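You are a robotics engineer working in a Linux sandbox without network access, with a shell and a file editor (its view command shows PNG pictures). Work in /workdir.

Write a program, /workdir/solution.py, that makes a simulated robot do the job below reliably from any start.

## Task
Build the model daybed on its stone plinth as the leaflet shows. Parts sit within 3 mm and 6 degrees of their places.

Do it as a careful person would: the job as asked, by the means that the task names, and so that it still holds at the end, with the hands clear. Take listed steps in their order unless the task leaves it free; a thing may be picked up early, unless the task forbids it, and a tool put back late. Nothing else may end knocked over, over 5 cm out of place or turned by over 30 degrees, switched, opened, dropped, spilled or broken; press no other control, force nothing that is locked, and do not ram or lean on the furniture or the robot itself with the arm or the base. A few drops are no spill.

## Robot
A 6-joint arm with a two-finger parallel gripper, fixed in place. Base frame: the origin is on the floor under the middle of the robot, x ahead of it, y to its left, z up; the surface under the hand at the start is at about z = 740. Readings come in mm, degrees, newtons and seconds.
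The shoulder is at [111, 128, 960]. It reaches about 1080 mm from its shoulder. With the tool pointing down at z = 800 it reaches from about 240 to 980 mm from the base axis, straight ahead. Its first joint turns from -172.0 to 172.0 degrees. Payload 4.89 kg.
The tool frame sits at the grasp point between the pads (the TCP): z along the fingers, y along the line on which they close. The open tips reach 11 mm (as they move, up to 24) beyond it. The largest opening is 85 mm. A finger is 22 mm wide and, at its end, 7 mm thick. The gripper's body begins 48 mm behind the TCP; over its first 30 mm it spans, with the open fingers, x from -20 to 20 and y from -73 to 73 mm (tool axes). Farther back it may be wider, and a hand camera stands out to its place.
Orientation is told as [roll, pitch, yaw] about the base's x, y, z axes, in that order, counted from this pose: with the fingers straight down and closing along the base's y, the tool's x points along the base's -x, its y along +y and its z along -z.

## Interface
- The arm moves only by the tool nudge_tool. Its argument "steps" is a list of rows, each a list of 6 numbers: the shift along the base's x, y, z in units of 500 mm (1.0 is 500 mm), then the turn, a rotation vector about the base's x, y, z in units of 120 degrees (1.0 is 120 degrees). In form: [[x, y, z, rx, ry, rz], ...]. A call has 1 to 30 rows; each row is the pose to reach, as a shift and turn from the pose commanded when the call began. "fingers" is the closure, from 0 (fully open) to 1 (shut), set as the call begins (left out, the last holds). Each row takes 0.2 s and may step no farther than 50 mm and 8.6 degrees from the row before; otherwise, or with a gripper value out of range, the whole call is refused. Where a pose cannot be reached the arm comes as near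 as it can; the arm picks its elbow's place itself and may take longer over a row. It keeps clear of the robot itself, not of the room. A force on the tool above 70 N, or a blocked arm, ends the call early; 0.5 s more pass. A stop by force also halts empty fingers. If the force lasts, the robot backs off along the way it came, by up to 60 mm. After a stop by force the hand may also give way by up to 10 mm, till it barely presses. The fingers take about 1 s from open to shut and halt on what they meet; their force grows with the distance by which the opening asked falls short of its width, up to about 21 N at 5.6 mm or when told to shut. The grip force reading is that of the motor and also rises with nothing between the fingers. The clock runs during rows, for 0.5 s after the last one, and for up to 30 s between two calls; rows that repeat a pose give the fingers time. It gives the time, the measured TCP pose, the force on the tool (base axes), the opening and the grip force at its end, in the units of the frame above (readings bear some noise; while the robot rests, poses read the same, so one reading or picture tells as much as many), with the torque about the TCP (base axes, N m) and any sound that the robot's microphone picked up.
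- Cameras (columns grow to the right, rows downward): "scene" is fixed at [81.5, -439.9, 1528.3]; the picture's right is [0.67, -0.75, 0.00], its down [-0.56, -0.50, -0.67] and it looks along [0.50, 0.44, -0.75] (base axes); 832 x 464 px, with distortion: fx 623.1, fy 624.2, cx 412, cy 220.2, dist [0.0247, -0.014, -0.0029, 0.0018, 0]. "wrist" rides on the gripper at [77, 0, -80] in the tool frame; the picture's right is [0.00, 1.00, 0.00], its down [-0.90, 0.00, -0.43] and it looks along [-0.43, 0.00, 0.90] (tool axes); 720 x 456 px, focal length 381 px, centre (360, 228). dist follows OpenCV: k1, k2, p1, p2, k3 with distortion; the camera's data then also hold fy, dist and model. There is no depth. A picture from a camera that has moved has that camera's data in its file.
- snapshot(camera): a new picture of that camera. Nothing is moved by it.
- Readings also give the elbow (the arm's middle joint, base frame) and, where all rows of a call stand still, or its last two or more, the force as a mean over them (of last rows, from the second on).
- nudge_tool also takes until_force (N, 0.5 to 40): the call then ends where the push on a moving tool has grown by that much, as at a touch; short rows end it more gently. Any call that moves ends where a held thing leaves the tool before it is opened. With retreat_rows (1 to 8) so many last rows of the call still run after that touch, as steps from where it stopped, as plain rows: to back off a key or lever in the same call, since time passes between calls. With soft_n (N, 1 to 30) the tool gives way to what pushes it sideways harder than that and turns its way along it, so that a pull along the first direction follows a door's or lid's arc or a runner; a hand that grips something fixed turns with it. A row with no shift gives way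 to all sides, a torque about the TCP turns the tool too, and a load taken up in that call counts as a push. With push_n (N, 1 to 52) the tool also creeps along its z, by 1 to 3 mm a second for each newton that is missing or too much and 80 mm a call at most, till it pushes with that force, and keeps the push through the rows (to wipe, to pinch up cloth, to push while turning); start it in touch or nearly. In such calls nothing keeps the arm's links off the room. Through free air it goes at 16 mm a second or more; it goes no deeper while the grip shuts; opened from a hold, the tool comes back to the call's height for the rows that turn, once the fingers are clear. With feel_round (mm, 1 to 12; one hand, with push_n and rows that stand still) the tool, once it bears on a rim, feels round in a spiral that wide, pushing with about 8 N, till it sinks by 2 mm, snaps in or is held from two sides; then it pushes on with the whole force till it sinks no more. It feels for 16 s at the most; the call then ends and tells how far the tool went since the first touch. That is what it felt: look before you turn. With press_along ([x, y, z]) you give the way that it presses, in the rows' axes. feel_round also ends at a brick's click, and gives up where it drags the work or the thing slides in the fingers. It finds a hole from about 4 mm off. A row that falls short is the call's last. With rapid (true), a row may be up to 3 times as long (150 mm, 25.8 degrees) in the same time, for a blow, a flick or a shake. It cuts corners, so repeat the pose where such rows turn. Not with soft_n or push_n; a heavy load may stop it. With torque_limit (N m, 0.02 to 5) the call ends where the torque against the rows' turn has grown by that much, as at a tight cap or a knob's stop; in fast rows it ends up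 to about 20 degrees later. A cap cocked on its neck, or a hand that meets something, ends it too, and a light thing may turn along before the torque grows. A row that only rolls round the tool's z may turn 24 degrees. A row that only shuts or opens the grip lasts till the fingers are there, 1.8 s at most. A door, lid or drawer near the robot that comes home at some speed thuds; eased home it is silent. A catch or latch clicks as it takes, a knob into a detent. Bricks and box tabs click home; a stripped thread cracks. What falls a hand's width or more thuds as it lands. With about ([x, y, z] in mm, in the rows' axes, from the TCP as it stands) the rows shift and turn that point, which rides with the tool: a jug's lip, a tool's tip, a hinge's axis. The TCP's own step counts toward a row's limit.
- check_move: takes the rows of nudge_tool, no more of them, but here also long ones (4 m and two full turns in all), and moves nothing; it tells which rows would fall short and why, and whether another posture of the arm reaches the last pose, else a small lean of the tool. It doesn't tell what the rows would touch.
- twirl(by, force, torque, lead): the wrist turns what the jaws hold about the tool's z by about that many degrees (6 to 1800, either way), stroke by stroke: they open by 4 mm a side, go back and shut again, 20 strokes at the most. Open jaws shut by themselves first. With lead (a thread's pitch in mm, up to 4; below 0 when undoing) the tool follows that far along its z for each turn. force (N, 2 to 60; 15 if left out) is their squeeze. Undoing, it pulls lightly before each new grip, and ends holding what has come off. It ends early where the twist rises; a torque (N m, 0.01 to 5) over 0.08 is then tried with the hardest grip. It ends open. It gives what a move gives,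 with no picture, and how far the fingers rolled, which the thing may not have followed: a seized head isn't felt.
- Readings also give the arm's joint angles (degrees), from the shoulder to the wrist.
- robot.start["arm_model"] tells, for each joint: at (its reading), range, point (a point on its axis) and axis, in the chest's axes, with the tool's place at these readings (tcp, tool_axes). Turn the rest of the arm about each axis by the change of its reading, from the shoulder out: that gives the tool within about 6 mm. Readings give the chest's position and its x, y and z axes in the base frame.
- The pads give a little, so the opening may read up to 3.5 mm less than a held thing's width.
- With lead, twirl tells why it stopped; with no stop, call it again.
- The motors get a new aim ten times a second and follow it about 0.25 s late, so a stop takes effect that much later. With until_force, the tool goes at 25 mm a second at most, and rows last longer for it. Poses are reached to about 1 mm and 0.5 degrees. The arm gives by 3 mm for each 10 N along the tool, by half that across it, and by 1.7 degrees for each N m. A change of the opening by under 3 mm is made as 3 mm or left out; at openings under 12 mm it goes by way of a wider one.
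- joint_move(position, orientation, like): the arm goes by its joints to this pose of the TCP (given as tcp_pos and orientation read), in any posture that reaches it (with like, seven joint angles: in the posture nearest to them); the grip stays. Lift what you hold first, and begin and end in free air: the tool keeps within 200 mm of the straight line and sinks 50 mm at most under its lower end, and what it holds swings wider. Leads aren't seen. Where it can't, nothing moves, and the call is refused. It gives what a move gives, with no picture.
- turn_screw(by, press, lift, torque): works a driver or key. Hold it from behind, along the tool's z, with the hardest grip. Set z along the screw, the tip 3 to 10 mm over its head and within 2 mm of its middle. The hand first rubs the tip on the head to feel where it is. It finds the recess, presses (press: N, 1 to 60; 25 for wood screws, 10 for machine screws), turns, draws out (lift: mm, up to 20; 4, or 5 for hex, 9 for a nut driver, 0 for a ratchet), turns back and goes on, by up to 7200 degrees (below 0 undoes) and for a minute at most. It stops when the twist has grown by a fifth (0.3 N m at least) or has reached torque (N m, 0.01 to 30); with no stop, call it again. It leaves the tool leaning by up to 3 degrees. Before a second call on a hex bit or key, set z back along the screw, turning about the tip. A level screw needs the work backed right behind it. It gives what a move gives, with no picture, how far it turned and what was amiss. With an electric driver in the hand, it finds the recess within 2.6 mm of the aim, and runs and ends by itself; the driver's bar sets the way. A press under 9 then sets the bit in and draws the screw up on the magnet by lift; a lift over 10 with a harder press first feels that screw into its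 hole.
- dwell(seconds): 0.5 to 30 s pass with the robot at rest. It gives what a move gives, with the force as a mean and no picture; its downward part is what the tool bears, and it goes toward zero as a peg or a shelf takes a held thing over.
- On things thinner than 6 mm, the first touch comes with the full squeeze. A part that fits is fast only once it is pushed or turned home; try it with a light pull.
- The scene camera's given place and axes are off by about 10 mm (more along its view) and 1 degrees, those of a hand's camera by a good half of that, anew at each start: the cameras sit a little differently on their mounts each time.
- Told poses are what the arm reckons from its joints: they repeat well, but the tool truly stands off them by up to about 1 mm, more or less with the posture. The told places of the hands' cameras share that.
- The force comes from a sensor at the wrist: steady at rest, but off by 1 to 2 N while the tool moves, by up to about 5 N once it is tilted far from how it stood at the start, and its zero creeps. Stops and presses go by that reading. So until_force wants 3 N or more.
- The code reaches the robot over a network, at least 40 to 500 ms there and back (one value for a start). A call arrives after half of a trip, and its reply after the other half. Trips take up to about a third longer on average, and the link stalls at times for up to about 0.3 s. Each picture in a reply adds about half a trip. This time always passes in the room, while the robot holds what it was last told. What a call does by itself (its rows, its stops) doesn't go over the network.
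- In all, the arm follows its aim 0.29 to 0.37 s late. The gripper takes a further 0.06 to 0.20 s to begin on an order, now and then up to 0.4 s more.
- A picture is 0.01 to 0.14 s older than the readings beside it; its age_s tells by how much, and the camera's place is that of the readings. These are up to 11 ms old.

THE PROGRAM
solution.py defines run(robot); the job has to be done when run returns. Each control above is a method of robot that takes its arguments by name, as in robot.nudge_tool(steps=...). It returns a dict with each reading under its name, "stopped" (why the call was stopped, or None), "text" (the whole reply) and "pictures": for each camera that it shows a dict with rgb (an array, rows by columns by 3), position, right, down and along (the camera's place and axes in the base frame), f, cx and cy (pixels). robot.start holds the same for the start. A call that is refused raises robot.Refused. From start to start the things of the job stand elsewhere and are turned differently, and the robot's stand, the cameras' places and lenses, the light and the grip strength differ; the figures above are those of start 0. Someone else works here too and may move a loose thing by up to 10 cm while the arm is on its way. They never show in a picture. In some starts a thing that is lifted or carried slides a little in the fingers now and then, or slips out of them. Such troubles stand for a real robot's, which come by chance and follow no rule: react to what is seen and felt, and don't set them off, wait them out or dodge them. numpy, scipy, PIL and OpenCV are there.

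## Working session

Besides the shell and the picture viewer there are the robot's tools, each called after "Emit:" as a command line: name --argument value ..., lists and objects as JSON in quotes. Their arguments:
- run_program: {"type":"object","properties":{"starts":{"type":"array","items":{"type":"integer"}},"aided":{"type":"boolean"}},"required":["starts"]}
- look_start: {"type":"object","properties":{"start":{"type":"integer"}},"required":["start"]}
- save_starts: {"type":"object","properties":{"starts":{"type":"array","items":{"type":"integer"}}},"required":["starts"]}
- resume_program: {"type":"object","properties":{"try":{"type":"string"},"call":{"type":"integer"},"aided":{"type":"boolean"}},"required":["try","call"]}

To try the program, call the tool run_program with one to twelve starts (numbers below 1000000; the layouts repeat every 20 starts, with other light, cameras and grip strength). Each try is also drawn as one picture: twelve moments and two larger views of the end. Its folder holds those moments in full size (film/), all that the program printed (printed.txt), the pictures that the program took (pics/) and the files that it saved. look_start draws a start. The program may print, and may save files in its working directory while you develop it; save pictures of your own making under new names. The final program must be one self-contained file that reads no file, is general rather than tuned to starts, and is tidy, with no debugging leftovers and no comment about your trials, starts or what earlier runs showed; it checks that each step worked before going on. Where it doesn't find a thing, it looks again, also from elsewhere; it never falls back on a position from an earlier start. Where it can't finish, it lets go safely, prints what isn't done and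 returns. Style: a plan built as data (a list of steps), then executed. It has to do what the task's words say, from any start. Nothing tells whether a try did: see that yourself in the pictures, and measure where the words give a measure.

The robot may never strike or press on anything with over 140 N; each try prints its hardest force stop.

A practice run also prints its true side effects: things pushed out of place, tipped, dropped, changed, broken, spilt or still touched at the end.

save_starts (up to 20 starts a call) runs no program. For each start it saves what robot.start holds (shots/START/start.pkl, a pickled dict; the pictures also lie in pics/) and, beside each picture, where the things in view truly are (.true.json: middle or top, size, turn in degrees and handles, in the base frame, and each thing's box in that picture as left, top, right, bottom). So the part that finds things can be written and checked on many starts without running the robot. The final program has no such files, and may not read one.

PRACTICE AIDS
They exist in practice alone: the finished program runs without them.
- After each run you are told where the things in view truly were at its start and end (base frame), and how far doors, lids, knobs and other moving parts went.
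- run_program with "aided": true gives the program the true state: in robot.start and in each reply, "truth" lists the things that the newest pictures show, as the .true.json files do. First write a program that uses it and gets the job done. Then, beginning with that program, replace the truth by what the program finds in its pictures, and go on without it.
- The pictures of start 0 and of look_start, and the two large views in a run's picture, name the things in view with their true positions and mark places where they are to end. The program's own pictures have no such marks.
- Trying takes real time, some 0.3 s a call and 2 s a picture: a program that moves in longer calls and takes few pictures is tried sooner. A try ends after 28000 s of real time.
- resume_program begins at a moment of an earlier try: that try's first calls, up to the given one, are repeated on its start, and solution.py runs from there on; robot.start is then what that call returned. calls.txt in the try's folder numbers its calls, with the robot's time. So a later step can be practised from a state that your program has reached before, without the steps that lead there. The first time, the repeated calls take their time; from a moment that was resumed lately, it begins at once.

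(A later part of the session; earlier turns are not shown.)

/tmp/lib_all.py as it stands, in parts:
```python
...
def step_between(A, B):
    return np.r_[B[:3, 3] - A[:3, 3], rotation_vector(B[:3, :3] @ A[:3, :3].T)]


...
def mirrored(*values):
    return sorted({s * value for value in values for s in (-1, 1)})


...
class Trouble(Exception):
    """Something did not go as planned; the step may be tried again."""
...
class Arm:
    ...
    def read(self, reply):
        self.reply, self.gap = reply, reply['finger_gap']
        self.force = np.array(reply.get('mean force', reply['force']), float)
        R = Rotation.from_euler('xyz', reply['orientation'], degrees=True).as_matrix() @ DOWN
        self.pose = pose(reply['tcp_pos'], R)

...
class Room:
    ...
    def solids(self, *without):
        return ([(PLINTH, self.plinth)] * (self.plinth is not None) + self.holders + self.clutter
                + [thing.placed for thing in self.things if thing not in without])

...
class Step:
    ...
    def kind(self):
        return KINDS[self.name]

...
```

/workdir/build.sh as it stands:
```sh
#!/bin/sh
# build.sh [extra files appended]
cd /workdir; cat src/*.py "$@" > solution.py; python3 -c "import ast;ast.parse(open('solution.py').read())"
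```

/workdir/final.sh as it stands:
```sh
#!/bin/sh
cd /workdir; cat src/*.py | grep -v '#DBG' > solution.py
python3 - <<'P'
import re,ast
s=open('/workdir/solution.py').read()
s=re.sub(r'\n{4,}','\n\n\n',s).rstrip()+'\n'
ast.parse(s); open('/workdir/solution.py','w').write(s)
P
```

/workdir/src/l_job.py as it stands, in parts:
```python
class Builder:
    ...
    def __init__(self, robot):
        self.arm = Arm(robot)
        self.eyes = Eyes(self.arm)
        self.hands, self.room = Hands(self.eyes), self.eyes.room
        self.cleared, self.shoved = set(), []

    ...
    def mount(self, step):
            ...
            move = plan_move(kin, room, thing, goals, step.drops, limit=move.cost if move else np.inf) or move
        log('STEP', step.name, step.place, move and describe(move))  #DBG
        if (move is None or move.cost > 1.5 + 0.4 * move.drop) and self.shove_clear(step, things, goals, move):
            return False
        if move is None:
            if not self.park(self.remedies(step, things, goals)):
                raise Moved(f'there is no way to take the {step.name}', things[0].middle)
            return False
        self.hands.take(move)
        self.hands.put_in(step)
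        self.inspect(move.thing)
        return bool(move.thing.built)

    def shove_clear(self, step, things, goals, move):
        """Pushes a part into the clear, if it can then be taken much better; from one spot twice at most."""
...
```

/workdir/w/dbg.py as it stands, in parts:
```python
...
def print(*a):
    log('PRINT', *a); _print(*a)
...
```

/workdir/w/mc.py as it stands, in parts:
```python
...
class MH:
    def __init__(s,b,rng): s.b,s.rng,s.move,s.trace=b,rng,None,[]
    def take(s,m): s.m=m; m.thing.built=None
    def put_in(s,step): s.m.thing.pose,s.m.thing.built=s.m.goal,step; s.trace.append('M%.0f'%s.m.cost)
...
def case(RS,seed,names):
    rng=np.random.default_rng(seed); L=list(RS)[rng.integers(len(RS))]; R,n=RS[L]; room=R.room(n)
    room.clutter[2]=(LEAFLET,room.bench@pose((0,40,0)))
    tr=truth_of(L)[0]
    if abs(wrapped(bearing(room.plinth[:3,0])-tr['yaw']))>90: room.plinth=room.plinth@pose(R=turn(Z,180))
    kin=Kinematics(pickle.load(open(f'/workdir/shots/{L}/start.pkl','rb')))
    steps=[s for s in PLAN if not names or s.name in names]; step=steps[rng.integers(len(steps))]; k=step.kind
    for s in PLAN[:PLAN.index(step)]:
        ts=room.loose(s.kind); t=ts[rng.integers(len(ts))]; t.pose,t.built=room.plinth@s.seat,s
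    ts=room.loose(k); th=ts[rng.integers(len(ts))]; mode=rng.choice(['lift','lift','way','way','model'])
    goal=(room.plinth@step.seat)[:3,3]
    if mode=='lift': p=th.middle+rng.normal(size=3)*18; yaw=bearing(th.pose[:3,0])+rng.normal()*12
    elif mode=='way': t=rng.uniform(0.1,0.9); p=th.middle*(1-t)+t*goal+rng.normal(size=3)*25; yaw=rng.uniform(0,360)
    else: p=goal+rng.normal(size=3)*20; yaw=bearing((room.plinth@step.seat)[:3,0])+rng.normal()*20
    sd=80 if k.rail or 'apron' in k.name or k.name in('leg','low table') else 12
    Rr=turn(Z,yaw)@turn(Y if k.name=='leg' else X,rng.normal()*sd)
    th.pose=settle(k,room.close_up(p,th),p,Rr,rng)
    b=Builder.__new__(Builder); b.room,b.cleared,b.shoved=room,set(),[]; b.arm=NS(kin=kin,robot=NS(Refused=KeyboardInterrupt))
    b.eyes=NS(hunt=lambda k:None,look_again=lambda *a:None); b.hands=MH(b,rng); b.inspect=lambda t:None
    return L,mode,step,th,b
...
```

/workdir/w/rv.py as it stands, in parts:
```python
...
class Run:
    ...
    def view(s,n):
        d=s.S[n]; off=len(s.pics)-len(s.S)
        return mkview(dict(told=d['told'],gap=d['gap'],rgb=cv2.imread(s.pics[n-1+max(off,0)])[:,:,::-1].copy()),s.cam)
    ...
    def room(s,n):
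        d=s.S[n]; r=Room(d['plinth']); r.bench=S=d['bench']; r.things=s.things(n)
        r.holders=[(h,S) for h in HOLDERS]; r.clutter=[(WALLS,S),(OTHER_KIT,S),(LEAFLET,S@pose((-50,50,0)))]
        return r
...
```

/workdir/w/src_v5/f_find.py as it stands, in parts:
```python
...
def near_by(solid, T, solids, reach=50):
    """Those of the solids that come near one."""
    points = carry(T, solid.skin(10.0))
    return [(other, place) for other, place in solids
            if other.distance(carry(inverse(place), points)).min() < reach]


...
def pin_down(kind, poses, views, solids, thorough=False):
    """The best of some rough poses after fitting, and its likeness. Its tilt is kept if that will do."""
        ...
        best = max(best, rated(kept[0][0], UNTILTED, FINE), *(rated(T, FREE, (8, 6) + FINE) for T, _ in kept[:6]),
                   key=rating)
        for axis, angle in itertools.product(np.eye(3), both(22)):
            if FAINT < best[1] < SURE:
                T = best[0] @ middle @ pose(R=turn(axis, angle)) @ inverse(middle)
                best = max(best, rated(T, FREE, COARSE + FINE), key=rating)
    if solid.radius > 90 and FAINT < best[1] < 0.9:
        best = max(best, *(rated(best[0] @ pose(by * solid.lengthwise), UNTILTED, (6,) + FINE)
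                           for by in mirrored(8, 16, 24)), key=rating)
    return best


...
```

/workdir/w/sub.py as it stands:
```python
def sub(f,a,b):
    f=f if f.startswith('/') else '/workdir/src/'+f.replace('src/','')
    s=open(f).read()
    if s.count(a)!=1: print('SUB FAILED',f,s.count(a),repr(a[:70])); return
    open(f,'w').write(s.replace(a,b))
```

View /workdir/w/a.png

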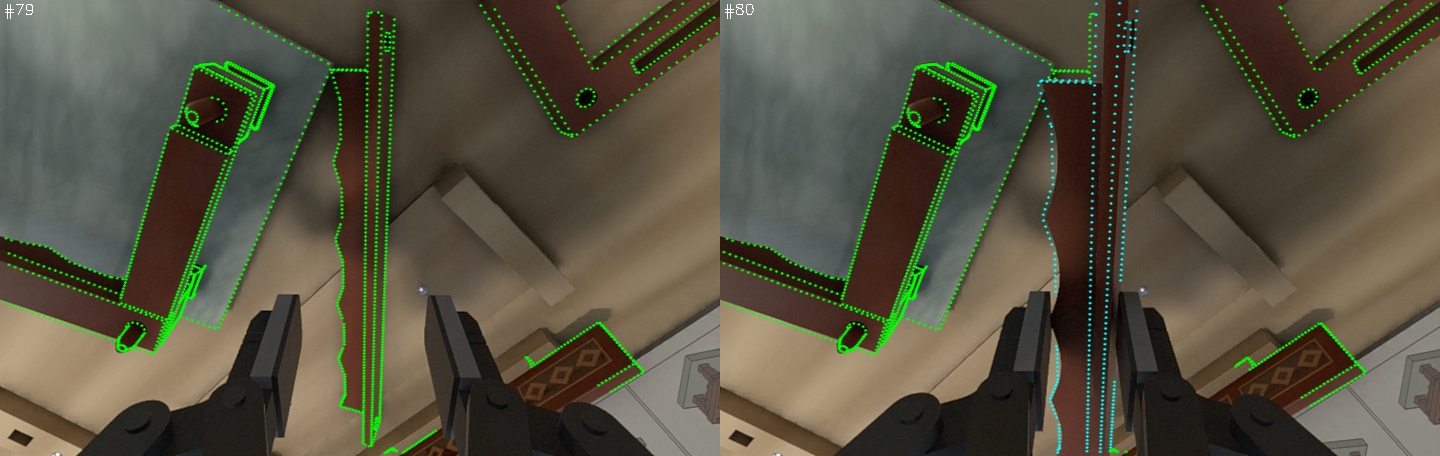

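```bash
cd /workdir && cat w/sub.py && python3 - <<'E'
import sys; sys.path.insert(0,'w')
from sub import sub
sub('src/f_find.py',"for by in mirrored(8, 16, 24)), key=rating)","for by in mirrored(*range(8, 73 if thorough else 25, 8))), key=rating)")
sub('src/l_job.py',"""        self.hands.take(move)
        self.hands.put_in(step)
""","""        self.hands.take(move)
        if self.hands.clearness < 0.4 and not step.kind.soft and step not in self.retaken:
            self.retaken.add(step)
            raise Trouble(f'the {step.name} does not sit in the fingers as it should')
        self.hands.put_in(step)
""")
sub('src/l_job.py',"self.cleared, self.shoved = set(), []","self.cleared, self.retaken, self.shoved = set(), set(), []")
E
sed -i 's/b.room,b.cleared,b.shoved=room,set(),\[\]/b.room,b.cleared,b.shoved,b.retaken=room,set(),[],set()/; s/def __init__(s,b,rng): s.b,s.rng,s.move,s.trace=b,rng,None,\[\]/def __init__(s,b,rng): s.b,s.rng,s.move,s.trace,s.clearness=b,rng,None,[],1/' w/mc.py
cat w/dev.py | head -20
cat > w/t41.py <<'E'
import sys; sys.argv=sys.argv[:1]
exec(open('/workdir/w/rv.py').read().split("if __name__")[0])
R=Run('043_start155'); room=R.room(88); views=[R.view(n) for n in (85,86,87,88)]
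th=[t for t in room.things if t.kind.name=='yellow pad'][0]
for thorough in (False,True):
    t0=time.time()
    T,s=pin_down(th.kind,[th.pose],views,near_by(*th.placed,room.solids(th)),thorough)
    print(step_between(th.pose,T).round(1),s,time.time()-t0)
E
python3 w/t41.py
```

```text
def sub(f,a,b):
    f=f if f.startswith('/') else '/workdir/src/'+f.replace('src/','')
    s=open(f).read()
    if s.count(a)!=1: print('SUB FAILED',f,s.count(a),repr(a[:70])); return
    open(f,'w').write(s.replace(a,b))
import glob,os,pickle,sys,json,time
_here=os.path.dirname(os.path.abspath(__file__)) if '__file__' in globals() else '/workdir/w'
_src=''.join(open(f).read() for f in sorted(glob.glob('/workdir/src/*.py')))
open('/tmp/lib_all.py','w').write(_src)
exec(compile(_src,'/tmp/lib_all.py','exec'),globals())
np.set_printoptions(precision=2,suppress=True,linewidth=160)
def gam(im,g=0.7): return (255*(np.clip(im,0,255)/255.)**g).astype(np.uint8)
def montage(ims,cols,path='/workdir/w/a.png'):
    h=max(i.shape[0] for i in ims); w=max(i.shape[1] for i in ims)
    ims=[cv2.copyMakeBorder(i,0,h-i.shape[0],0,w-i.shape[1],0) for i in ims]
    while len(ims)%cols: ims.append(ims[0]*0)
    cv2.imwrite(path,np.vstack([np.hstack(ims[i:i+cols]) for i in range(0,len(ims),cols)]))
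def overlay(view,items,size=480,pad=12,draw=True):
    """items: list of (solid,T); crop round the first"""
    s,T=items[0]
    uv,_=view.project(carry(T,s.corners)); lo=uv.min(0)-pad; hi=uv.max(0)+pad
    lo=np.maximum(lo,0); hi=np.minimum(hi,view.size)
    if (hi<=lo+4).any(): return np.zeros((size,size,3),np.uint8)
    k=size/max(hi-lo)
    M=np.array([[k,0,-lo[0]*k],[0,k,-lo[1]*k]])
[-30.3  -1.5   1.    0.1   0.   -0. ] 0.6821419537223335 0.7630364894866943
[-47.4  -3.2   1.6   0.    0.   -0. ] 0.7907771152845956 2.867450475692749
```

```bash
cd /workdir && ./final.sh && python3 w/lint.py; awk 'length>120' solution.py | wc -l; ./build.sh w/dbg.py
```

```text
0
```

Emit:
run_program --starts '[158]'

```text
start 158: the program ran to its end; ended at 1183 s after 695 calls; force stops 0; side effects: none; picture: runs/044_start158/film.png
truly, at the start (base frame, mm): stone plinth middle [467.0, -364.0, 748.0], turned -64.0 degrees; model leg middle [312.0, -587.0, 764.0], turned -35.0 degrees; model leg middle [494.0, -801.0, 773.0], turned -30.0 degrees; model leg middle [297.0, -733.0, 770.0], turned 55.0 degrees; model leg middle [249.0, -503.0, 770.0], turned 32.0 degrees; short apron middle [476.0, -747.0, 761.0], turned -135.0 degrees; long apron middle [589.0, -542.0, 756.0], turned -135.0 degrees; short apron middle [183.0, -736.0, 751.0], turned -33.0 degrees; long apron middle [624.0, -578.0, 756.0], turned -135.0 degrees; seat frame middle [684.0, -320.0, 746.0], turned -43.0 degrees; yellow model pad middle [738.0, -217.0, 746.0], turned -46.0 degrees; red model pad middle [801.0, -178.0, 746.0], turned -43.0 degrees; model backrest middle [663.0, -617.0, 764.0], turned -135.0 degrees; model armrest middle [310.0, -616.0, 760.0], turned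 -45.0 degrees; model armrest middle [278.0, -648.0, 760.0], turned -45.0 degrees; model bolster middle [353.0, -803.0, 747.0], turned 72.0 degrees
truly, at the end (base frame, mm): stone plinth middle [467.0, -365.0, 748.0], turned -64.0 degrees; model leg middle [471.0, -478.0, 776.0], turned -64.0 degrees; model leg middle [381.0, -291.0, 776.0], turned -154.0 degrees; long apron middle [425.0, -384.0, 785.0], turned -64.0 degrees; seat frame middle [466.0, -365.0, 802.0], turned -65.0 degrees; yellow model pad middle [449.0, -374.0, 810.0], turned -65.0 degrees; red model pad middle [482.0, -358.0, 810.0], turned -65.0 degrees; model backrest middle [509.0, -345.0, 820.0], turned 116.0 degrees; model armrest middle [507.0, -463.0, 816.0], turned 26.0 degrees; model armrest middle [416.0, -272.0, 816.0], turned 26.0 degrees; model bolster middle [431.0, -287.0, 823.0], turned 115.0 degrees; model cushion middle [444.0, -319.0, 823.0], turned 116.0 degrees; model bolster middle [503.0, -442.0, 823.0], turned -68.0 degrees; model cushion middle [487.0, -412.0, 823.0], turned 115.0 degrees; model table middle [466.0, -365.0, 828.0], turned -64.0 degrees
Trying again: the hand was stopped on its way down
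Trying again: the backrest is not in the fingers
```

```bash
cd /workdir && grep -n -B3 -A10 "shove\|stopped on its way" runs/044_start158/log.txt | cut -c1-190 | head -90; cat w/score.py 2>/dev/null | head -30; ls w
```

```text
201- 430.6 #090     model [-0.44 -1.33  0.05] 0.17 0.73
202- 430.6 #090     inspect [-0.12 -1.59  0.42 -0.88 -0.25 -0.22] 0.30 0.66
203- 430.6 #090 STEP red pad (0 18.60 64) None
204: 430.6 #090   shove
205- 444.2 #090     shoving [-0.29  0.27 -0.27] [ 0.  -0.8  2.7]
206: 447.0 #090     shoved [-32.49 -34.93   0.23] [ 0.4 -0.3  3.3]
207- 461.4 #094   check red pad [ 770.03 -210.74  746.  ] [ 0.56 -0.89 -0.83  1.33 -1.42  0.12] 0.75
208- 461.4 #094   missing []
209- 461.4 #094 STEP red pad (0 18.60 64) from [ 770. -212.  747.] cost 2.8 w37 tip[30, 0, 8] tilt 2/0 gaps 55/49 drop 5.8
210- 464.7 #095     confirm [-0.15 -0.07 -0.24] 0.10 0.59
211- 469.6 #095     took short -0.38 error [ 0.57  0.14 -0.28] gap 36.80 force [-0.1   0.29  1.37]
212- 471.2 #096     held [-0.02 -0.04  1.78 -0.    0.14 -0.  ] 0.63 0.95 0.99
213- 475.2 #097     held [ 0.01 -0.03 -0.3   0.   -0.29 -0.  ] 0.95 0.98 0.97
214- 475.2 #097     model [-0.01 -0.22 -0.03] 0.02 0.96
215- 475.2 #097     miss [0.31 0.64 0.69]
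216- 477.2 #098     held [ 0.01 -0.02 -0.49  0.   -0.6  -0.  ] 0.92 0.92 0.93
--
413-joints allow a turn about the tool's z of: [50.0, -300.0]
414-chest position: [-0.1, 0.1, 959.9]
415-chest axes: [[1.0, 0.0001, 0.0001], [-0.0001, 1.0, -0.0001], [-0.0001, 0.0001, 1.0]]
416: 929.4 #185 PRINT Trying again: the hand was stopped on its way down
417- 939.1 #186     held [ -0.    -0.02   1.08   0.   -17.51  -0.  ] 0.22 0.81 0.85
418- 942.0 #186   !stopped stopped in row 2: the force on the tool changed by as much as was asked; the commanded pose now lies on the row's line, as far along as the tool got
419- 942.0 #186     set down [-0.43 -0.29 18.06] [0.8 0.2 0.6]
420- 957.5 #190     model [-0.4  -0.07 -0.13] 0.23 0.82
421- 957.5 #190   check backrest [ 509.75 -344.05  851.98] [ -5.26 -10.13  12.6  -70.98 140.11  24.19] 0.35
422- 957.5 #190   check cushion [ 488.93 -408.77  823.79] [-0.61  0.36  2.18 -0.    0.    1.12] 0.56
423- 957.5 #190   check bolster [ 508.6  -435.61  826.12] [ 0.27  0.53 -0.48  3.08 -5.27  1.5 ] 0.56
424- 957.5 #190   check low table [ 466.42 -365.04  827.73] [ 0.44  0.3   0.61 -0.    0.   -0.31] 0.56
425- 957.5 #190     seated 0.53 [ 0.57  0.14  0.78 -0.64 -0.48  0.14]
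426- 957.5 #190   check bolster [ 429.38 -287.38  822.81] [1.68 0.17 0.2  0.   0.   0.01] 0.68
a.png
all.txt
b.png
base.py
c.png
c1.py
cal0.py
chaos.py
d.png
dbg.py
det.py
dev.py
e1.py
e2.py
e3.py
e4.py
exp_head.py
frameT.pkl
geo.py
lg.sh
lint.py
m0.png
m1.png
m2.png
m3.png
m4.png
mc.py
mc0.txt
mc1.txt
mcv.py
mont.py
pl.py
res.py
rv.py
src_v1
src_v2
src_v3
src_v4
src_v5
sub.py
t.py
t1.py
t10.py
t11.py
t12.py
t13.py
t14.py
t15.py
t16.py
t17.py
t18.py
t19.py
t2.py
t20.py
t21.py
t22.py
t23.py
t24.py
t25.py
t26.py
t26.txt
t26a.txt
t26b.txt
t27.py
t28.py
t3.py
t30.py
t31.py
t32.py
t33.py
t34.py
t35.py
t36.py
t37.py
t38.py
t39.py
t4.py
t40.py
t41.py
t42.py
t5.py
t6.py
t7.py
t8.py
t9.py
truth_end.py
```

View /workdir/runs/044_start158/film.png

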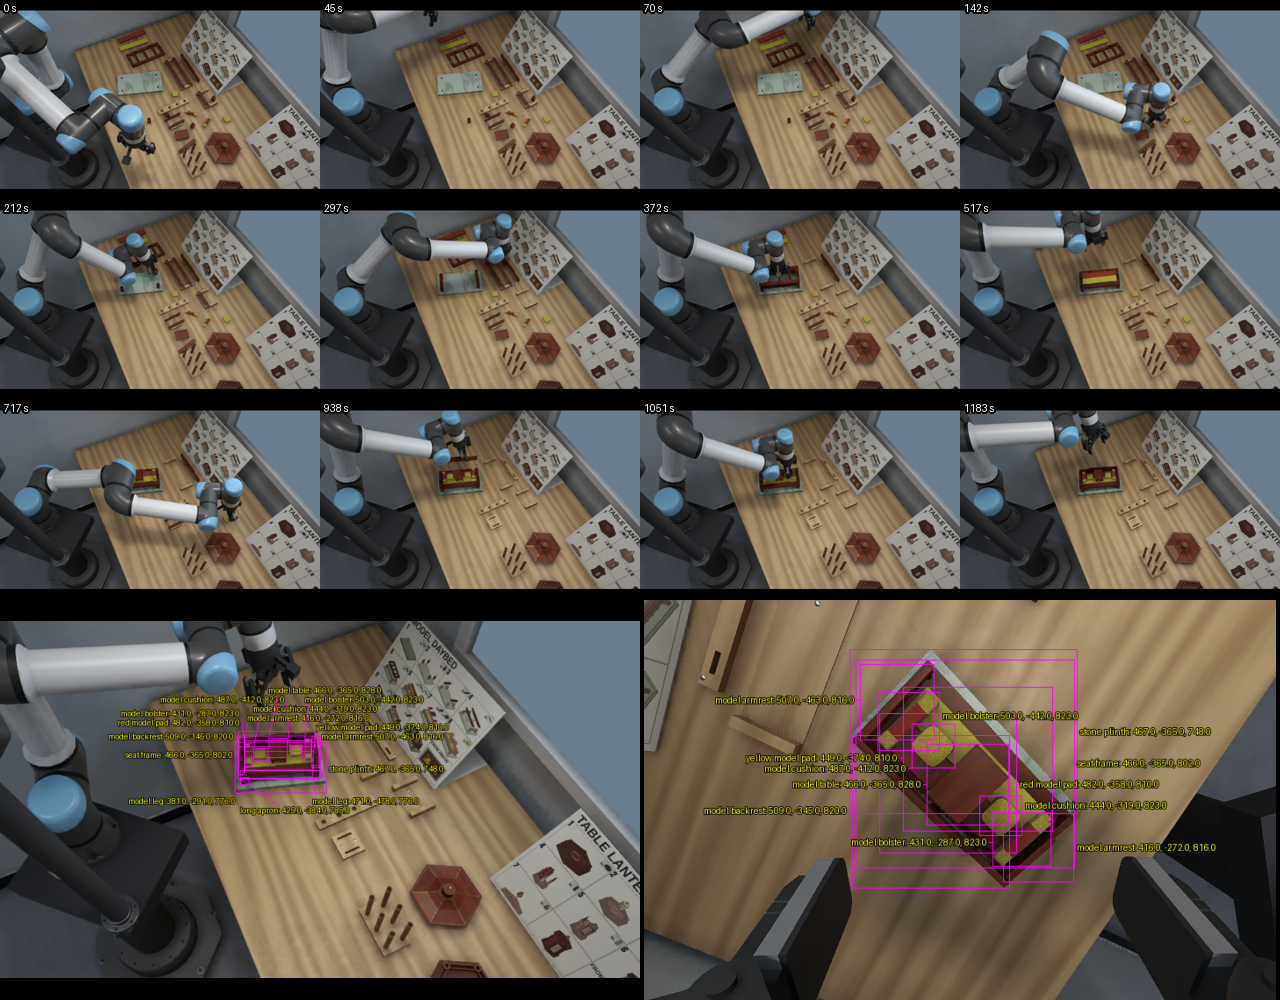

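```bash
cd /workdir && grep -n "STEP\|PRINT\|park\|!lost\|shove" runs/044_start158/log.txt | cut -c1-170 | sed -n 10,60p; sed -n 340,500p runs/044_start158/log.txt | grep -v "^[a-z]" | cut -c1-170
```

```text
186: 384.4 #085 STEP yellow pad (0 -19.30 64) from [ 738. -217.  746.] cost 0.4 w37 tip[30, 0, 6] tilt 0/0 gaps 55/49 drop 0.0
203: 430.6 #090 STEP red pad (0 18.60 64) None
204: 430.6 #090   shove
206: 447.0 #090     shoved [-32.49 -34.93   0.23] [ 0.4 -0.3  3.3]
209: 461.4 #094 STEP red pad (0 18.60 64) from [ 770. -212.  747.] cost 2.8 w37 tip[30, 0, 8] tilt 2/0 gaps 55/49 drop 5.8
232: 526.7 #104 STEP bolster (-86 0 76) from [ 353. -802.  749.] cost 0.1 w16 tip[0, 0, 3] tilt 0/0 gaps 34/28 drop 0.0
243: 551.6 #109 STEP bolster (86 0 76) from [ 373. -705.  747.] cost 0.1 w16 tip[0, 0, 3] tilt 0/0 gaps 34/28 drop 0.0
262: 589.6 #118 STEP bolster (86 0 76) from [ 505. -442.  827.] cost 0.1 w16 tip[0, 0, 3] tilt 0/0 gaps 34/28 drop 0.0
279: 634.4 #126 STEP bolster (86 0 76) from [ 505. -443.  827.] cost 0.1 w16 tip[0, 0, 3] tilt 0/0 gaps 34/28 drop 0.0
290: 655.9 #131 STEP low table (0 0 76) from [ 233. -692.  752.] cost 0.3 w46 tip[0, 0, 12] tilt 0/0 gaps 64/58 drop 0.0
307: 682.5 #137 STEP cushion (-50 0 76) from [ 465. -584.  746.] cost 0.1 w36 tip[0, 0, 3] tilt 0/0 gaps 54/48 drop 0.0
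318: 710.2 #142 STEP cushion (50 0 76) None
319: 710.2 #142   park cushion from [ 404. -899.  746.] cost 2.7 w36 tip[0, 10, 5] tilt 10/10 gaps 54/48 drop 0
328: 746.5 #149 STEP cushion (50 0 76) from [ 156. -600.  746.] cost 0.1 w36 tip[0, 0, 3] tilt 0/0 gaps 54/48 drop 0.0
339: 769.6 #154 STEP backrest (0 47 58) from [ 664. -617.  764.] cost 0.3 w8 tip[45, 0, 24] tilt 0/0 gaps 26/20 drop 0.0
358: 809.3 #163 STEP armrest (-106 -5 58) from [ 278. -649.  760.] cost 2.5 w8 tip[0, 0, 28] tilt 0/0 gaps 26/20 drop 5.5
376: 845.4 #171 STEP armrest (106 -5 58) from [ 311. -616.  760.] cost 2.5 w8 tip[0, 0, 30] tilt 0/0 gaps 26/20 drop 5.5
406: 891.2 #182 STEP bolster (86 0 76) None
407: 891.2 #182   park backrest from [ 509. -345.  820.] cost 6.1 w8 tip[-45, 0, 29] tilt 10/60 gaps 26/20 drop 0
416: 929.4 #185 PRINT Trying again: the hand was stopped on its way down
434: 981.4 #194 STEP bolster (86 0 76) None
435: 981.4 #194   park backrest from [ 496. -316.  819.] cost 12.5 w16 tip[-74, 2, 30] tilt 35/35 gaps 34/22 drop 10
438:1002.9 #195   !lost backrest [ 496.48 -316.45  819.16] goal [ 721.95 -266.13  744.  ] gap 0.00
439:1006.2 #195 PRINT Trying again: the backrest is not in the fingers
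451:1018.2 #199 STEP bolster (86 0 76) from [ 508. -435.  826.] cost 1.1 w70 tip[0, 0, 3] tilt 0/0 gaps 85/82 drop 0.0
466:1047.4 #206 STEP cushion (50 0 76) from [ 488. -409.  825.] cost 0.1 w36 tip[0, 0, 3] tilt 0/0 gaps 54/48 drop 0.0
477:1064.3 #211 STEP backrest (0 47 58) None
478:1064.3 #211   park backrest from [ 643. -273.  744.] cost 2.0 w35 tip[0, -2, 28] tilt 0/30 gaps 53/47 drop 0
486:1100.4 #218 STEP backrest (0 47 58) from [ 503. -635.  756.] cost 5.0 w8 tip[45, 0, 29] tilt 48/20 gaps 26/20 drop 0.0
 774.5 #155     confirm [-1.07  0.29 -0.02] 0.06 0.94
 780.5 #155     took short -0.36 error [-0.16 -0.25 -0.36] gap 7.90 force [0.27 0.03 1.32]
 782.0 #156     held [ 0.    0.59  1.99 -1.74 -1.97  0.07] 0.56 0.98 0.98
 786.6 #157     held [ 0.   -0.01 -0.01 -0.    0.1  -0.  ] 0.96 0.96 0.99
 788.1 #158     model [0.02 0.08 0.13] 0.03 0.66
 788.1 #158     miss [0.69 0.71 0.85]
 789.9 #159     model [0.   0.14 0.04] 0.03 0.73
 789.9 #159     miss [2.36 0.57 2.41]
 791.6 #160     model [0.11 0.1  0.21] 0.02 0.69
 791.6 #160     miss [1.03 0.36 0.3 ]
 793.4 #161     model [0.21 0.02 0.23] 0.00 0.70
 793.4 #161     miss [0.79 0.26 0.86]
 795.3 #162     model [0.08 0.11 0.26] 0.02 0.72
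 795.3 #162     miss [0.65 0.28 2.93]
 799.2 #162     in short 0.10 force [ 0.  -0.5  5.7] at [-0.16 -0.36 -1.55  0.32  0.37 -0.12]
 807.7 #162     pressed -0.96 [-0.3  1.2  3.9]
 809.3 #163     model [-0.31 -0.02 -0.21] 0.03 0.69
 809.3 #163     inspect [ 1.17  0.41  0.16 -0.04  0.76 -0.23] 0.42 0.60
 809.3 #163 STEP armrest (-106 -5 58) from [ 278. -649.  760.] cost 2.5 w8 tip[0, 0, 28] tilt 0/0 gaps 26/20 drop 5.5
 814.5 #164     confirm [-0.09  0.83 -0.08] 0.22 0.89
 819.4 #164     took short 0.30 error [ 0.42 -0.04  0.3 ] gap 7.90 force [0.23 0.22 1.25]
 821.0 #165     held [-4.16  0.34  4.13 -0.62 -1.25  0.23] 0.60 0.94 0.94
 825.9 #166     held [-0.   -0.    0.24 -0.    0.01  0.  ] 0.94 0.95 0.96
 827.3 #167     model [-0.54 -0.14 -0.21] 0.30 0.65
 827.3 #167     miss [0.23 0.93 0.31]
 830.1 #168     model [ 0.24 -0.19 -0.17] 0.03 0.66
 830.1 #168     miss [4.2  1.04 0.83]
 831.9 #169     model [ 1.17  0.3  -0.08] 0.37 0.66
 831.9 #169     miss [0.77 0.93 0.35]
 833.7 #170     model [-0.26 -0.19 -0.47] 0.16 0.58
 833.7 #170     miss [0.34 0.32 0.88]
 836.0 #170     in short -0.67 force [ 0.4 -0.1  0.9] at [ 0.31  0.07 -0.67 -0.09 -0.16  0.13]
 843.9 #170   !stopped stopped in row 5: the force on the tool changed by as much as was asked; the commanded pose now lies on the row's line, as far along as the tool go
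 843.9 #170     pressed -0.12 [0.5 0.6 1.7]
 845.4 #171     model [-0.24  0.36 -0.03] 0.00 0.69
 845.4 #171     inspect [ 0.98  0.18 -0.15  0.48  0.11  0.4 ] 0.36 0.41
 845.4 #171 STEP armrest (106 -5 58) from [ 311. -616.  760.] cost 2.5 w8 tip[0, 0, 30] tilt 0/0 gaps 26/20 drop 5.5
 849.5 #172     confirm [-0.78 -1.04 -0.05] 0.33 0.87
 854.4 #172     took short -0.23 error [ 0.17 -0.53 -0.23] gap 7.90 force [ 0.05 -0.02  0.68]
 855.9 #173     held [-2.94  0.24  5.04 -0.37 -2.19 -0.02] 0.63 0.93 0.93
 859.5 #174     held [-0.   -0.    0.13 -0.   -0.03  0.  ] 0.91 0.91 0.91
 860.9 #175     model [-0.62  0.34  0.13] 0.20 0.76
 860.9 #175     miss [0.69 0.53 0.29]
 863.7 #176     model [ 0.08 -0.29  0.13] 0.09 0.65
 863.7 #176     miss [3.95 1.93 0.26]
 865.4 #177     model [ 0.37 -0.03  0.03] 0.07 0.62
 865.4 #177     miss [0.35 0.18 0.58]
 867.5 #177     in short 0.08 force [0.3 0.4 0.4] at [-0.39  0.12  0.08 -0.31 -0.38  0.11]
 875.1 #177     pressed 0.89 [-0.4  2.1  6.7]
 876.7 #178     model [-0.07 -0.02 -0.06] 0.17 0.66
 876.7 #178     inspect [-1.85 -6.42 -0.03 -0.19 -0.12  0.03] 0.43 0.50
 891.2 #182     model [ 0.26  0.07 -0.05] 0.12 0.74
 891.2 #182   check low table [ 466.82 -364.96  827.85] [ 0.39  0.21  0.63 -0.   -0.   -0.39] 0.58
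 891.2 #182     seated 0.52 [ 0.53  0.06  0.81 -0.63 -0.48  0.06]
 891.2 #182   check armrest [ 508.38 -462.63  815.56] [-1.09 -1.86 -3.27  0.    0.    0.55] 0.59
 891.2 #182     seated 0.59 [-1.09 -1.86 -3.27  0.    0.    0.55]
 891.2 #182   check bolster [ 429.47 -287.45  822.94] [ 1.89 -0.47  0.58  0.    0.   -0.11] 0.60
 891.2 #182     seated 0.26 [ 1.89 -0.47  0.58  0.    0.   -0.11]
 891.2 #182   check bolster [ 503.7  -442.39  822.92] [ 0.25 -0.94 -3.06  0.85 -9.33  5.43] -0.02
 891.2 #182     seated 0.04 [-0.15 -0.92 -3.06  0.85 -9.33  5.43]
 891.2 #182   check cushion [ 445.09 -319.89  821.29] [-0.49  0.51  1.33 -0.   -0.    0.02] 0.62
 891.2 #182     seated 0.33 [-0.49  0.51  1.33 -0.   -0.    0.02]
 891.2 #182   check cushion [ 488.48 -409.98  821.27] [ 0.45  1.21  2.52 -0.    0.    1.45] 0.60
 891.2 #182     seated 0.32 [ 0.45  1.21  2.52 -0.    0.    1.45]
 891.2 #182   combed bolster [ 508.6  -435.61  826.12] 20 tilt 6 0.64
 891.2 #182   missing []
 891.2 #182 STEP bolster (86 0 76) None
 891.2 #182   park backrest from [ 509. -345.  820.] cost 6.1 w8 tip[-45, 0, 29] tilt 10/60 gaps 26/20 drop 0
 910.0 #183     confirm [0.61 0.82 0.01] 0.52 0.68
 917.0 #183     took short 0.07 error [ 0.03 -0.18 -0.04] gap 7.90 force [-0.7   0.59  0.97]
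 918.6 #184     held [-0.82 -0.13  1.06  0.32 -0.62  0.01] 0.64 0.91 0.91
 927.3 #185     held [-7.23  0.07  4.82  0.05 17.94  0.35] -0.01 0.47 0.47
 929.4 #185   !short 1.70 2.25 257.0, -352.0, 1094.0]
 929.4 #185 PRINT Trying again: the hand was stopped on its way down
 939.1 #186     held [ -0.    -0.02   1.08   0.   -17.51  -0.  ] 0.22 0.81 0.85
 942.0 #186   !stopped stopped in row 2: the force on the tool changed by as much as was asked; the commanded pose now lies on the row's line, as far along as the tool go
 942.0 #186     set down [-0.43 -0.29 18.06] [0.8 0.2 0.6]
 957.5 #190     model [-0.4  -0.07 -0.13] 0.23 0.82
 957.5 #190   check backrest [ 509.75 -344.05  851.98] [ -5.26 -10.13  12.6  -70.98 140.11  24.19] 0.35
 957.5 #190   check cushion [ 488.93 -408.77  823.79] [-0.61  0.36  2.18 -0.    0.    1.12] 0.56
 957.5 #190   check bolster [ 508.6  -435.61  826.12] [ 0.27  0.53 -0.48  3.08 -5.27  1.5 ] 0.56
 957.5 #190   check low table [ 466.42 -365.04  827.73] [ 0.44  0.3   0.61 -0.    0.   -0.31] 0.56
 957.5 #190     seated 0.53 [ 0.57  0.14  0.78 -0.64 -0.48  0.14]
 957.5 #190   check bolster [ 429.38 -287.38  822.81] [1.68 0.17 0.2  0.   0.   0.01] 0.68
 957.5 #190     seated 0.37 [1.68 0.17 0.2  0.   0.   0.01]
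 957.5 #190   check cushion [ 444.87 -319.87  821.16] [-0.49  0.7   0.92 -0.    0.    1.11] 0.63
 957.5 #190     seated 0.51 [-0.49  0.7   0.92 -0.    0.    1.11]
 957.5 #190   missing []
 981.4 #194   check backrest [ 508.37 -344.85  821.97] [  1.39  35.75 -45.37 -76.9  161.72  -0.  ] 0.46
 981.4 #194   check bolster [ 508.2  -435.46  825.69] [-1.4  -0.3  -0.04 -1.46  5.1  -2.47] 0.41
 981.4 #194   missing []
 981.4 #194 STEP bolster (86 0 76) None
 981.4 #194   park backrest from [ 496. -316.  819.] cost 12.5 w16 tip[-74, 2, 30] tilt 35/35 gaps 34/22 drop 10
 997.6 #195     confirm [ 0.91 -0.6   0.02] 0.00 0.30
1002.9 #195     took short -0.01 error [0.17 0.47 0.07] gap 0.00 force [ 0.57  0.83 -1.81]
1002.9 #195   !lost backrest [ 496.48 -316.45  819.16] goal [ 721.95 -266.13  744.  ] gap 0.00
1006.2 #195 PRINT Trying again: the backrest is not in the fingers
1018.2 #199     model [-0.09  0.12 -0.03] 0.03 0.79
1018.2 #199   check cushion [ 488.33 -408.41  825.97] [-0.25 -0.24 -0.8  -0.    0.    0.14] 0.55
1018.2 #199   check bolster [ 507.46 -435.59  825.62] [ 1.21  0.31 -0.04  1.46 -5.1   2.4 ] 0.54
1018.2 #199   found backrest [ 642.52 -272.69  744.  ] 79 tilt 90 1.00
1018.2 #199   check low table [ 466.32 -364.91  827.7 ] [ 0.33  0.36  1.17  0.    0.   -0.17] 0.54
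1018.2 #199     seated 0.50 [ 0.47  0.2   1.35 -0.63 -0.48  0.29]
1018.2 #199   check bolster [ 429.25 -287.28  822.79] [ 1.79  0.17  0.31 -0.   -0.   -0.22] 0.71
1018.2 #199     seated 0.37 [ 1.79  0.17  0.31 -0.   -0.   -0.22]
1018.2 #199   check cushion [ 444.75 -319.76  821.13] [-0.39  0.62  1.3  -0.    0.    0.53] 0.59
1018.2 #199     seated 0.47 [-0.39  0.62  1.3  -0.    0.    0.53]
1018.2 #199   missing []
1018.2 #199 STEP bolster (86 0 76) from [ 508. -435.  826.] cost 1.1 w70 tip[0, 0, 3] tilt 0/0 gaps 85/82 drop 0.0
1029.3 #200     confirm [-0.03 -0.48 -0.01] 2.39 0.42
1034.2 #200     took short -0.20 error [-0.03 -0.25 -0.1 ] gap 71.50 force [-0.2   0.49  0.19]
1037.2 #202     model [ 0.02 -0.14  0.37] 0.06 1.08
1037.2 #202     miss [0.14 0.3  0.59]
1039.5 #203     model [-0.46  0.81  0.01] 0.06 0.88
1039.5 #203     miss [0.52 1.43 0.32]
1041.2 #204     model [ 0.04 -0.07  0.09] 0.01 0.86
1041.2 #204     miss [0.17 0.76 0.12]
1042.9 #205     model [-0.04  0.04 -0.05] 0.00 0.88
1042.9 #205     miss [0.11 0.02 0.56]
1044.4 #205   !stopped stopped in row 3: the force on the tool changed by as much as was asked; the commanded pose now lies on the row's line, as far along as the tool go
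1044.4 #205     in short 2.71 force [-0.2 -0.1  0.4] at [ 0.17  0.19  2.71 -0.05  0.09 -0.03]
1047.4 #206     model [ 0.48 -0.65  0.  ] 0.09 0.80
1047.4 #206     inspect [-0.34  0.84  0.22 -0.62  0.06 -3.45] 0.30 0.52
1047.4 #206 STEP cushion (50 0 76) from [ 488. -409.  825.] cost 0.1 w36 tip[0, 0, 3] tilt 0/0 gaps 54/48 drop 0.0
1049.2 #207     confirm [-2.07 -0.25 -0.08] 1.65 0.52
1054.1 #207     took short -0.16 error [ 0.09 -0.63 -0.16] gap 35.20 force [-0.45  0.59 -0.1 ]
1057.1 #209     model [-0.43  0.47  0.07] 0.03 0.96
1057.1 #209     miss [1.22 0.15 0.3 ]
1059.6 #210     model [ 0.22 -0.06 -0.14] 0.01 0.99
1059.6 #210     miss [0.19 0.32 0.19]
1061.0 #210   !stopped stopped in row 3: the force on the tool changed by as much as was asked; the commanded pose now lies on the row's line, as far along as the tool go
1061.0 #210     in short 3.63 force [0.5 0.3 1.1] at [-0.18 -0.4   3.63 -0.4   0.15 -0.05]
1064.3 #211     model [-0.19  0.02 -0.02] 0.03 0.99
1064.3 #211     inspect [ 0.13 -1.26  0.17  0.14  0.11  0.19] 0.26 0.62
1064.3 #211 STEP backrest (0 47 58) None
1064.3 #211   park backrest from [ 643. -273.  744.] cost 2.0 w35 tip[0, -2, 28] tilt 0/30 gaps 53/47 drop 0
1068.7 #212     confirm [-0.62 -0.19 -0.28] 0.10 1.00
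1073.5 #212     took short 0.05 error [0.67 0.38 0.15] gap 34.80 force [-0.35  0.45  0.51]
1075.1 #213     held [ 0.04 -0.15  0.38  0.26 -0.38  0.1 ] 0.87 0.99 0.99
1079.8 #214     held [ 0.    0.01 -0.04  0.    0.02  0.  ] 0.95 0.96 0.94
1083.6 #214     set down [-0.09 -0.21 -0.77] [-1. -2.  5.]
1100.4 #218   check backrest [ 505.72 -632.45  760.96] [ -0.08   0.12  -9.85  11.24 -10.35  -0.2 ] 0.91
1100.4 #218   missing []
1100.4 #218 STEP backrest (0 47 58) from [ 503. -635.  756.] cost 5.0 w8 tip[45, 0, 29] tilt 48/20 gaps 26/20 drop 0.0
1103.8 #219     confirm [ 0.87  0.26 -0.02] 0.03 0.74
1111.1 #219     took short -0.19 error [0.13 0.53 0.35] gap 7.90 force [ 1.34  0.49 -0.27]
1112.7 #220     held [ 0.7  -0.13  1.55  0.01 -0.81  0.01] 0.83 0.98 0.98
1121.3 #221     held [ 0.05  0.24 -0.41 -1.17 -0.46  0.09] 0.68 0.97 0.97
1122.9 #222     model [ 0.11 -0.39  0.04] 0.40 0.75
1122.9 #222     miss [0.89 0.99 1.17]
1125.5 #223     model [-0.12  0.03  0.04] 0.01 0.68
1125.5 #223     miss [1.75 0.69 1.37]
1127.2 #224     model [-0.1  -0.22  0.04] 0.03 0.68
1127.2 #224     miss [0.59 0.29 0.8 ]
1129.0 #225     model [ 0.13  0.09 -0.01] 0.10 0.70
1129.0 #225     miss [0.19 0.35 0.92]
1131.6 #225     in short 1.19 force [-0.5  2.7  5.9] at [ 0.36 -0.53 -0.51 -0.19  0.01 -0.08]
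1140.4 #225     pressed 0.99 [-0.9  3.1  6.2]
```

```bash
cd /workdir && sed -n 243,290p runs/044_start158/log.txt | cut -c1-170; python3 w/rv.py 044_start158 163 171 175 176 177 178 -w 2
```

```text
 551.6 #109 STEP bolster (86 0 76) from [ 373. -705.  747.] cost 0.1 w16 tip[0, 0, 3] tilt 0/0 gaps 34/28 drop 0.0
 556.7 #110     confirm [ 0.21 -0.13  0.01] 0.50 0.65
 562.0 #110     took short 0.24 error [ 0.18 -0.34  0.14] gap 16.10 force [-0.16  0.19  0.2 ]
 568.2 #112     model [ 0.57 -0.03  0.06] 0.05 0.74
 568.2 #112     miss [0.08 0.48 0.12]
 570.6 #113     model [-0.27 -0.16  0.02] 0.02 0.56
 570.6 #113     miss [0.21 0.11 0.45]
 572.1 #113   !stopped stopped in row 3: the force on the tool changed by as much as was asked; the commanded pose now lies on the row's line, as far along as the tool go
 572.1 #113     in short 4.36 force [-0.6  0.3  1.9] at [ 0.23  0.09  4.36 -0.18 -0.09  0.01]
 575.2 #114     model [-0.19 -0.02 -0.16] 0.11 0.80
 575.2 #114     inspect [ 2.71  2.03  0.07 -0.64  0.46 -0.76] 0.26 0.37
 589.6 #118     model [-0.4   0.14  0.42] 0.05 0.92
 589.6 #118   check backrest [ 663.99 -617.28  764.5 ] [ 0.87 -0.72 -1.05 -1.49 -1.6  -0.02] 0.99
 589.6 #118   check cushion [ 464.72 -584.56  745.6 ] [ 0.09 -0.06  0.22  0.    0.   -0.4 ] 0.90
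 589.6 #118   check bolster [ 428.67 -288.09  822.67] [ 2.18  0.06  0.63  0.    0.   -0.43] 0.59
 589.6 #118     seated 0.24 [ 2.18  0.06  0.63  0.    0.   -0.43]
 589.6 #118   check bolster [ 503.87 -442.77  822.66] [ 1.56  0.6   4.01 -0.    0.    0.77] 0.54
 589.6 #118     seated 0.36 [ 1.56  0.6   4.01 -0.    0.    0.77]
 589.6 #118   missing []
 589.6 #118 STEP bolster (86 0 76) from [ 505. -442.  827.] cost 0.1 w16 tip[0, 0, 3] tilt 0/0 gaps 34/28 drop 0.0
 599.5 #119     confirm [-0.58  0.3   0.04] 0.73 0.60
 604.8 #119     took short 0.39 error [ 0.15 -0.4   0.39] gap 16.10 force [-0.1  -0.15  0.96]
 612.8 #121     model [ 0.78 -0.05 -0.13] 0.03 0.71
 612.8 #121     miss [1.23 0.12 0.12]
 615.3 #121     in: blocked 2.68
 618.7 #122     model [-0.26 -0.05 -0.28] 0.00 0.80
 618.7 #122     inspect [ 3.18  1.63 -0.66 -0.45  1.05  0.05] 0.23 0.35
 634.4 #126     model [-0.49  0.03  0.27] 0.04 0.89
 634.4 #126   check backrest [ 664.86 -618.01  764.5 ] [-0.84  0.9  -1.53 -0.   -0.   -0.08] 1.02
 634.4 #126   check armrest [ 310.39 -616.02  760.  ] [-0.72 -0.91 -1.53  0.    0.   -0.05] 0.95
 634.4 #126   check cushion [ 464.81 -584.62  745.6 ] [ 0.15  0.23  0.56  0.   -0.   -0.25] 0.87
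 634.4 #126   check bolster [ 428.71 -288.16  822.54] [ 2.04  0.11  0.72  0.    0.   -0.69] 0.60
 634.4 #126     seated 0.29 [ 2.04  0.11  0.72  0.    0.   -0.69]
 634.4 #126   check bolster [ 503.13 -443.15  822.53] [ 1.59  0.25  4.37 -0.    0.    0.25] 0.54
 634.4 #126     seated 0.41 [ 0.81 -0.05  4.37 -0.    0.    0.25]
 634.4 #126   missing []
 634.4 #126 STEP bolster (86 0 76) from [ 505. -443.  827.] cost 0.1 w16 tip[0, 0, 3] tilt 0/0 gaps 34/28 drop 0.0
 640.6 #127     confirm [-0.64  0.19 -0.02] 0.49 0.62
 646.0 #127     took short 0.53 error [-0.07  0.09  0.63] gap 16.10 force [-0.11  0.01  0.94]
 648.9 #129     model [-0.05 -0.1   0.28] 0.06 0.67
 648.9 #129     miss [0.66 0.3  0.3 ]
 651.2 #130     model [-0.    0.04  0.19] 0.00 0.60
 651.2 #130     miss [0.44 0.45 0.35]
 652.7 #130   !stopped stopped in row 3: the force on the tool changed by as much as was asked; the commanded pose now lies on the row's line, as far along as the tool go
 652.7 #130     in short 3.88 force [-0.1  0.5  1.6] at [ 0.48  0.15  3.88 -0.14  0.05  0.12]
 655.9 #131     model [-0.17  0.16  0.03] 0.03 0.73
 655.9 #131     inspect [-0.75 -0.    0.98  0.22  0.24  0.15] 0.40 0.59
 655.9 #131 STEP low table (0 0 76) from [ 233. -692.  752.] cost 0.3 w46 tip[0, 0, 12] tilt 0/0 gaps 64/58 drop 0.0
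```

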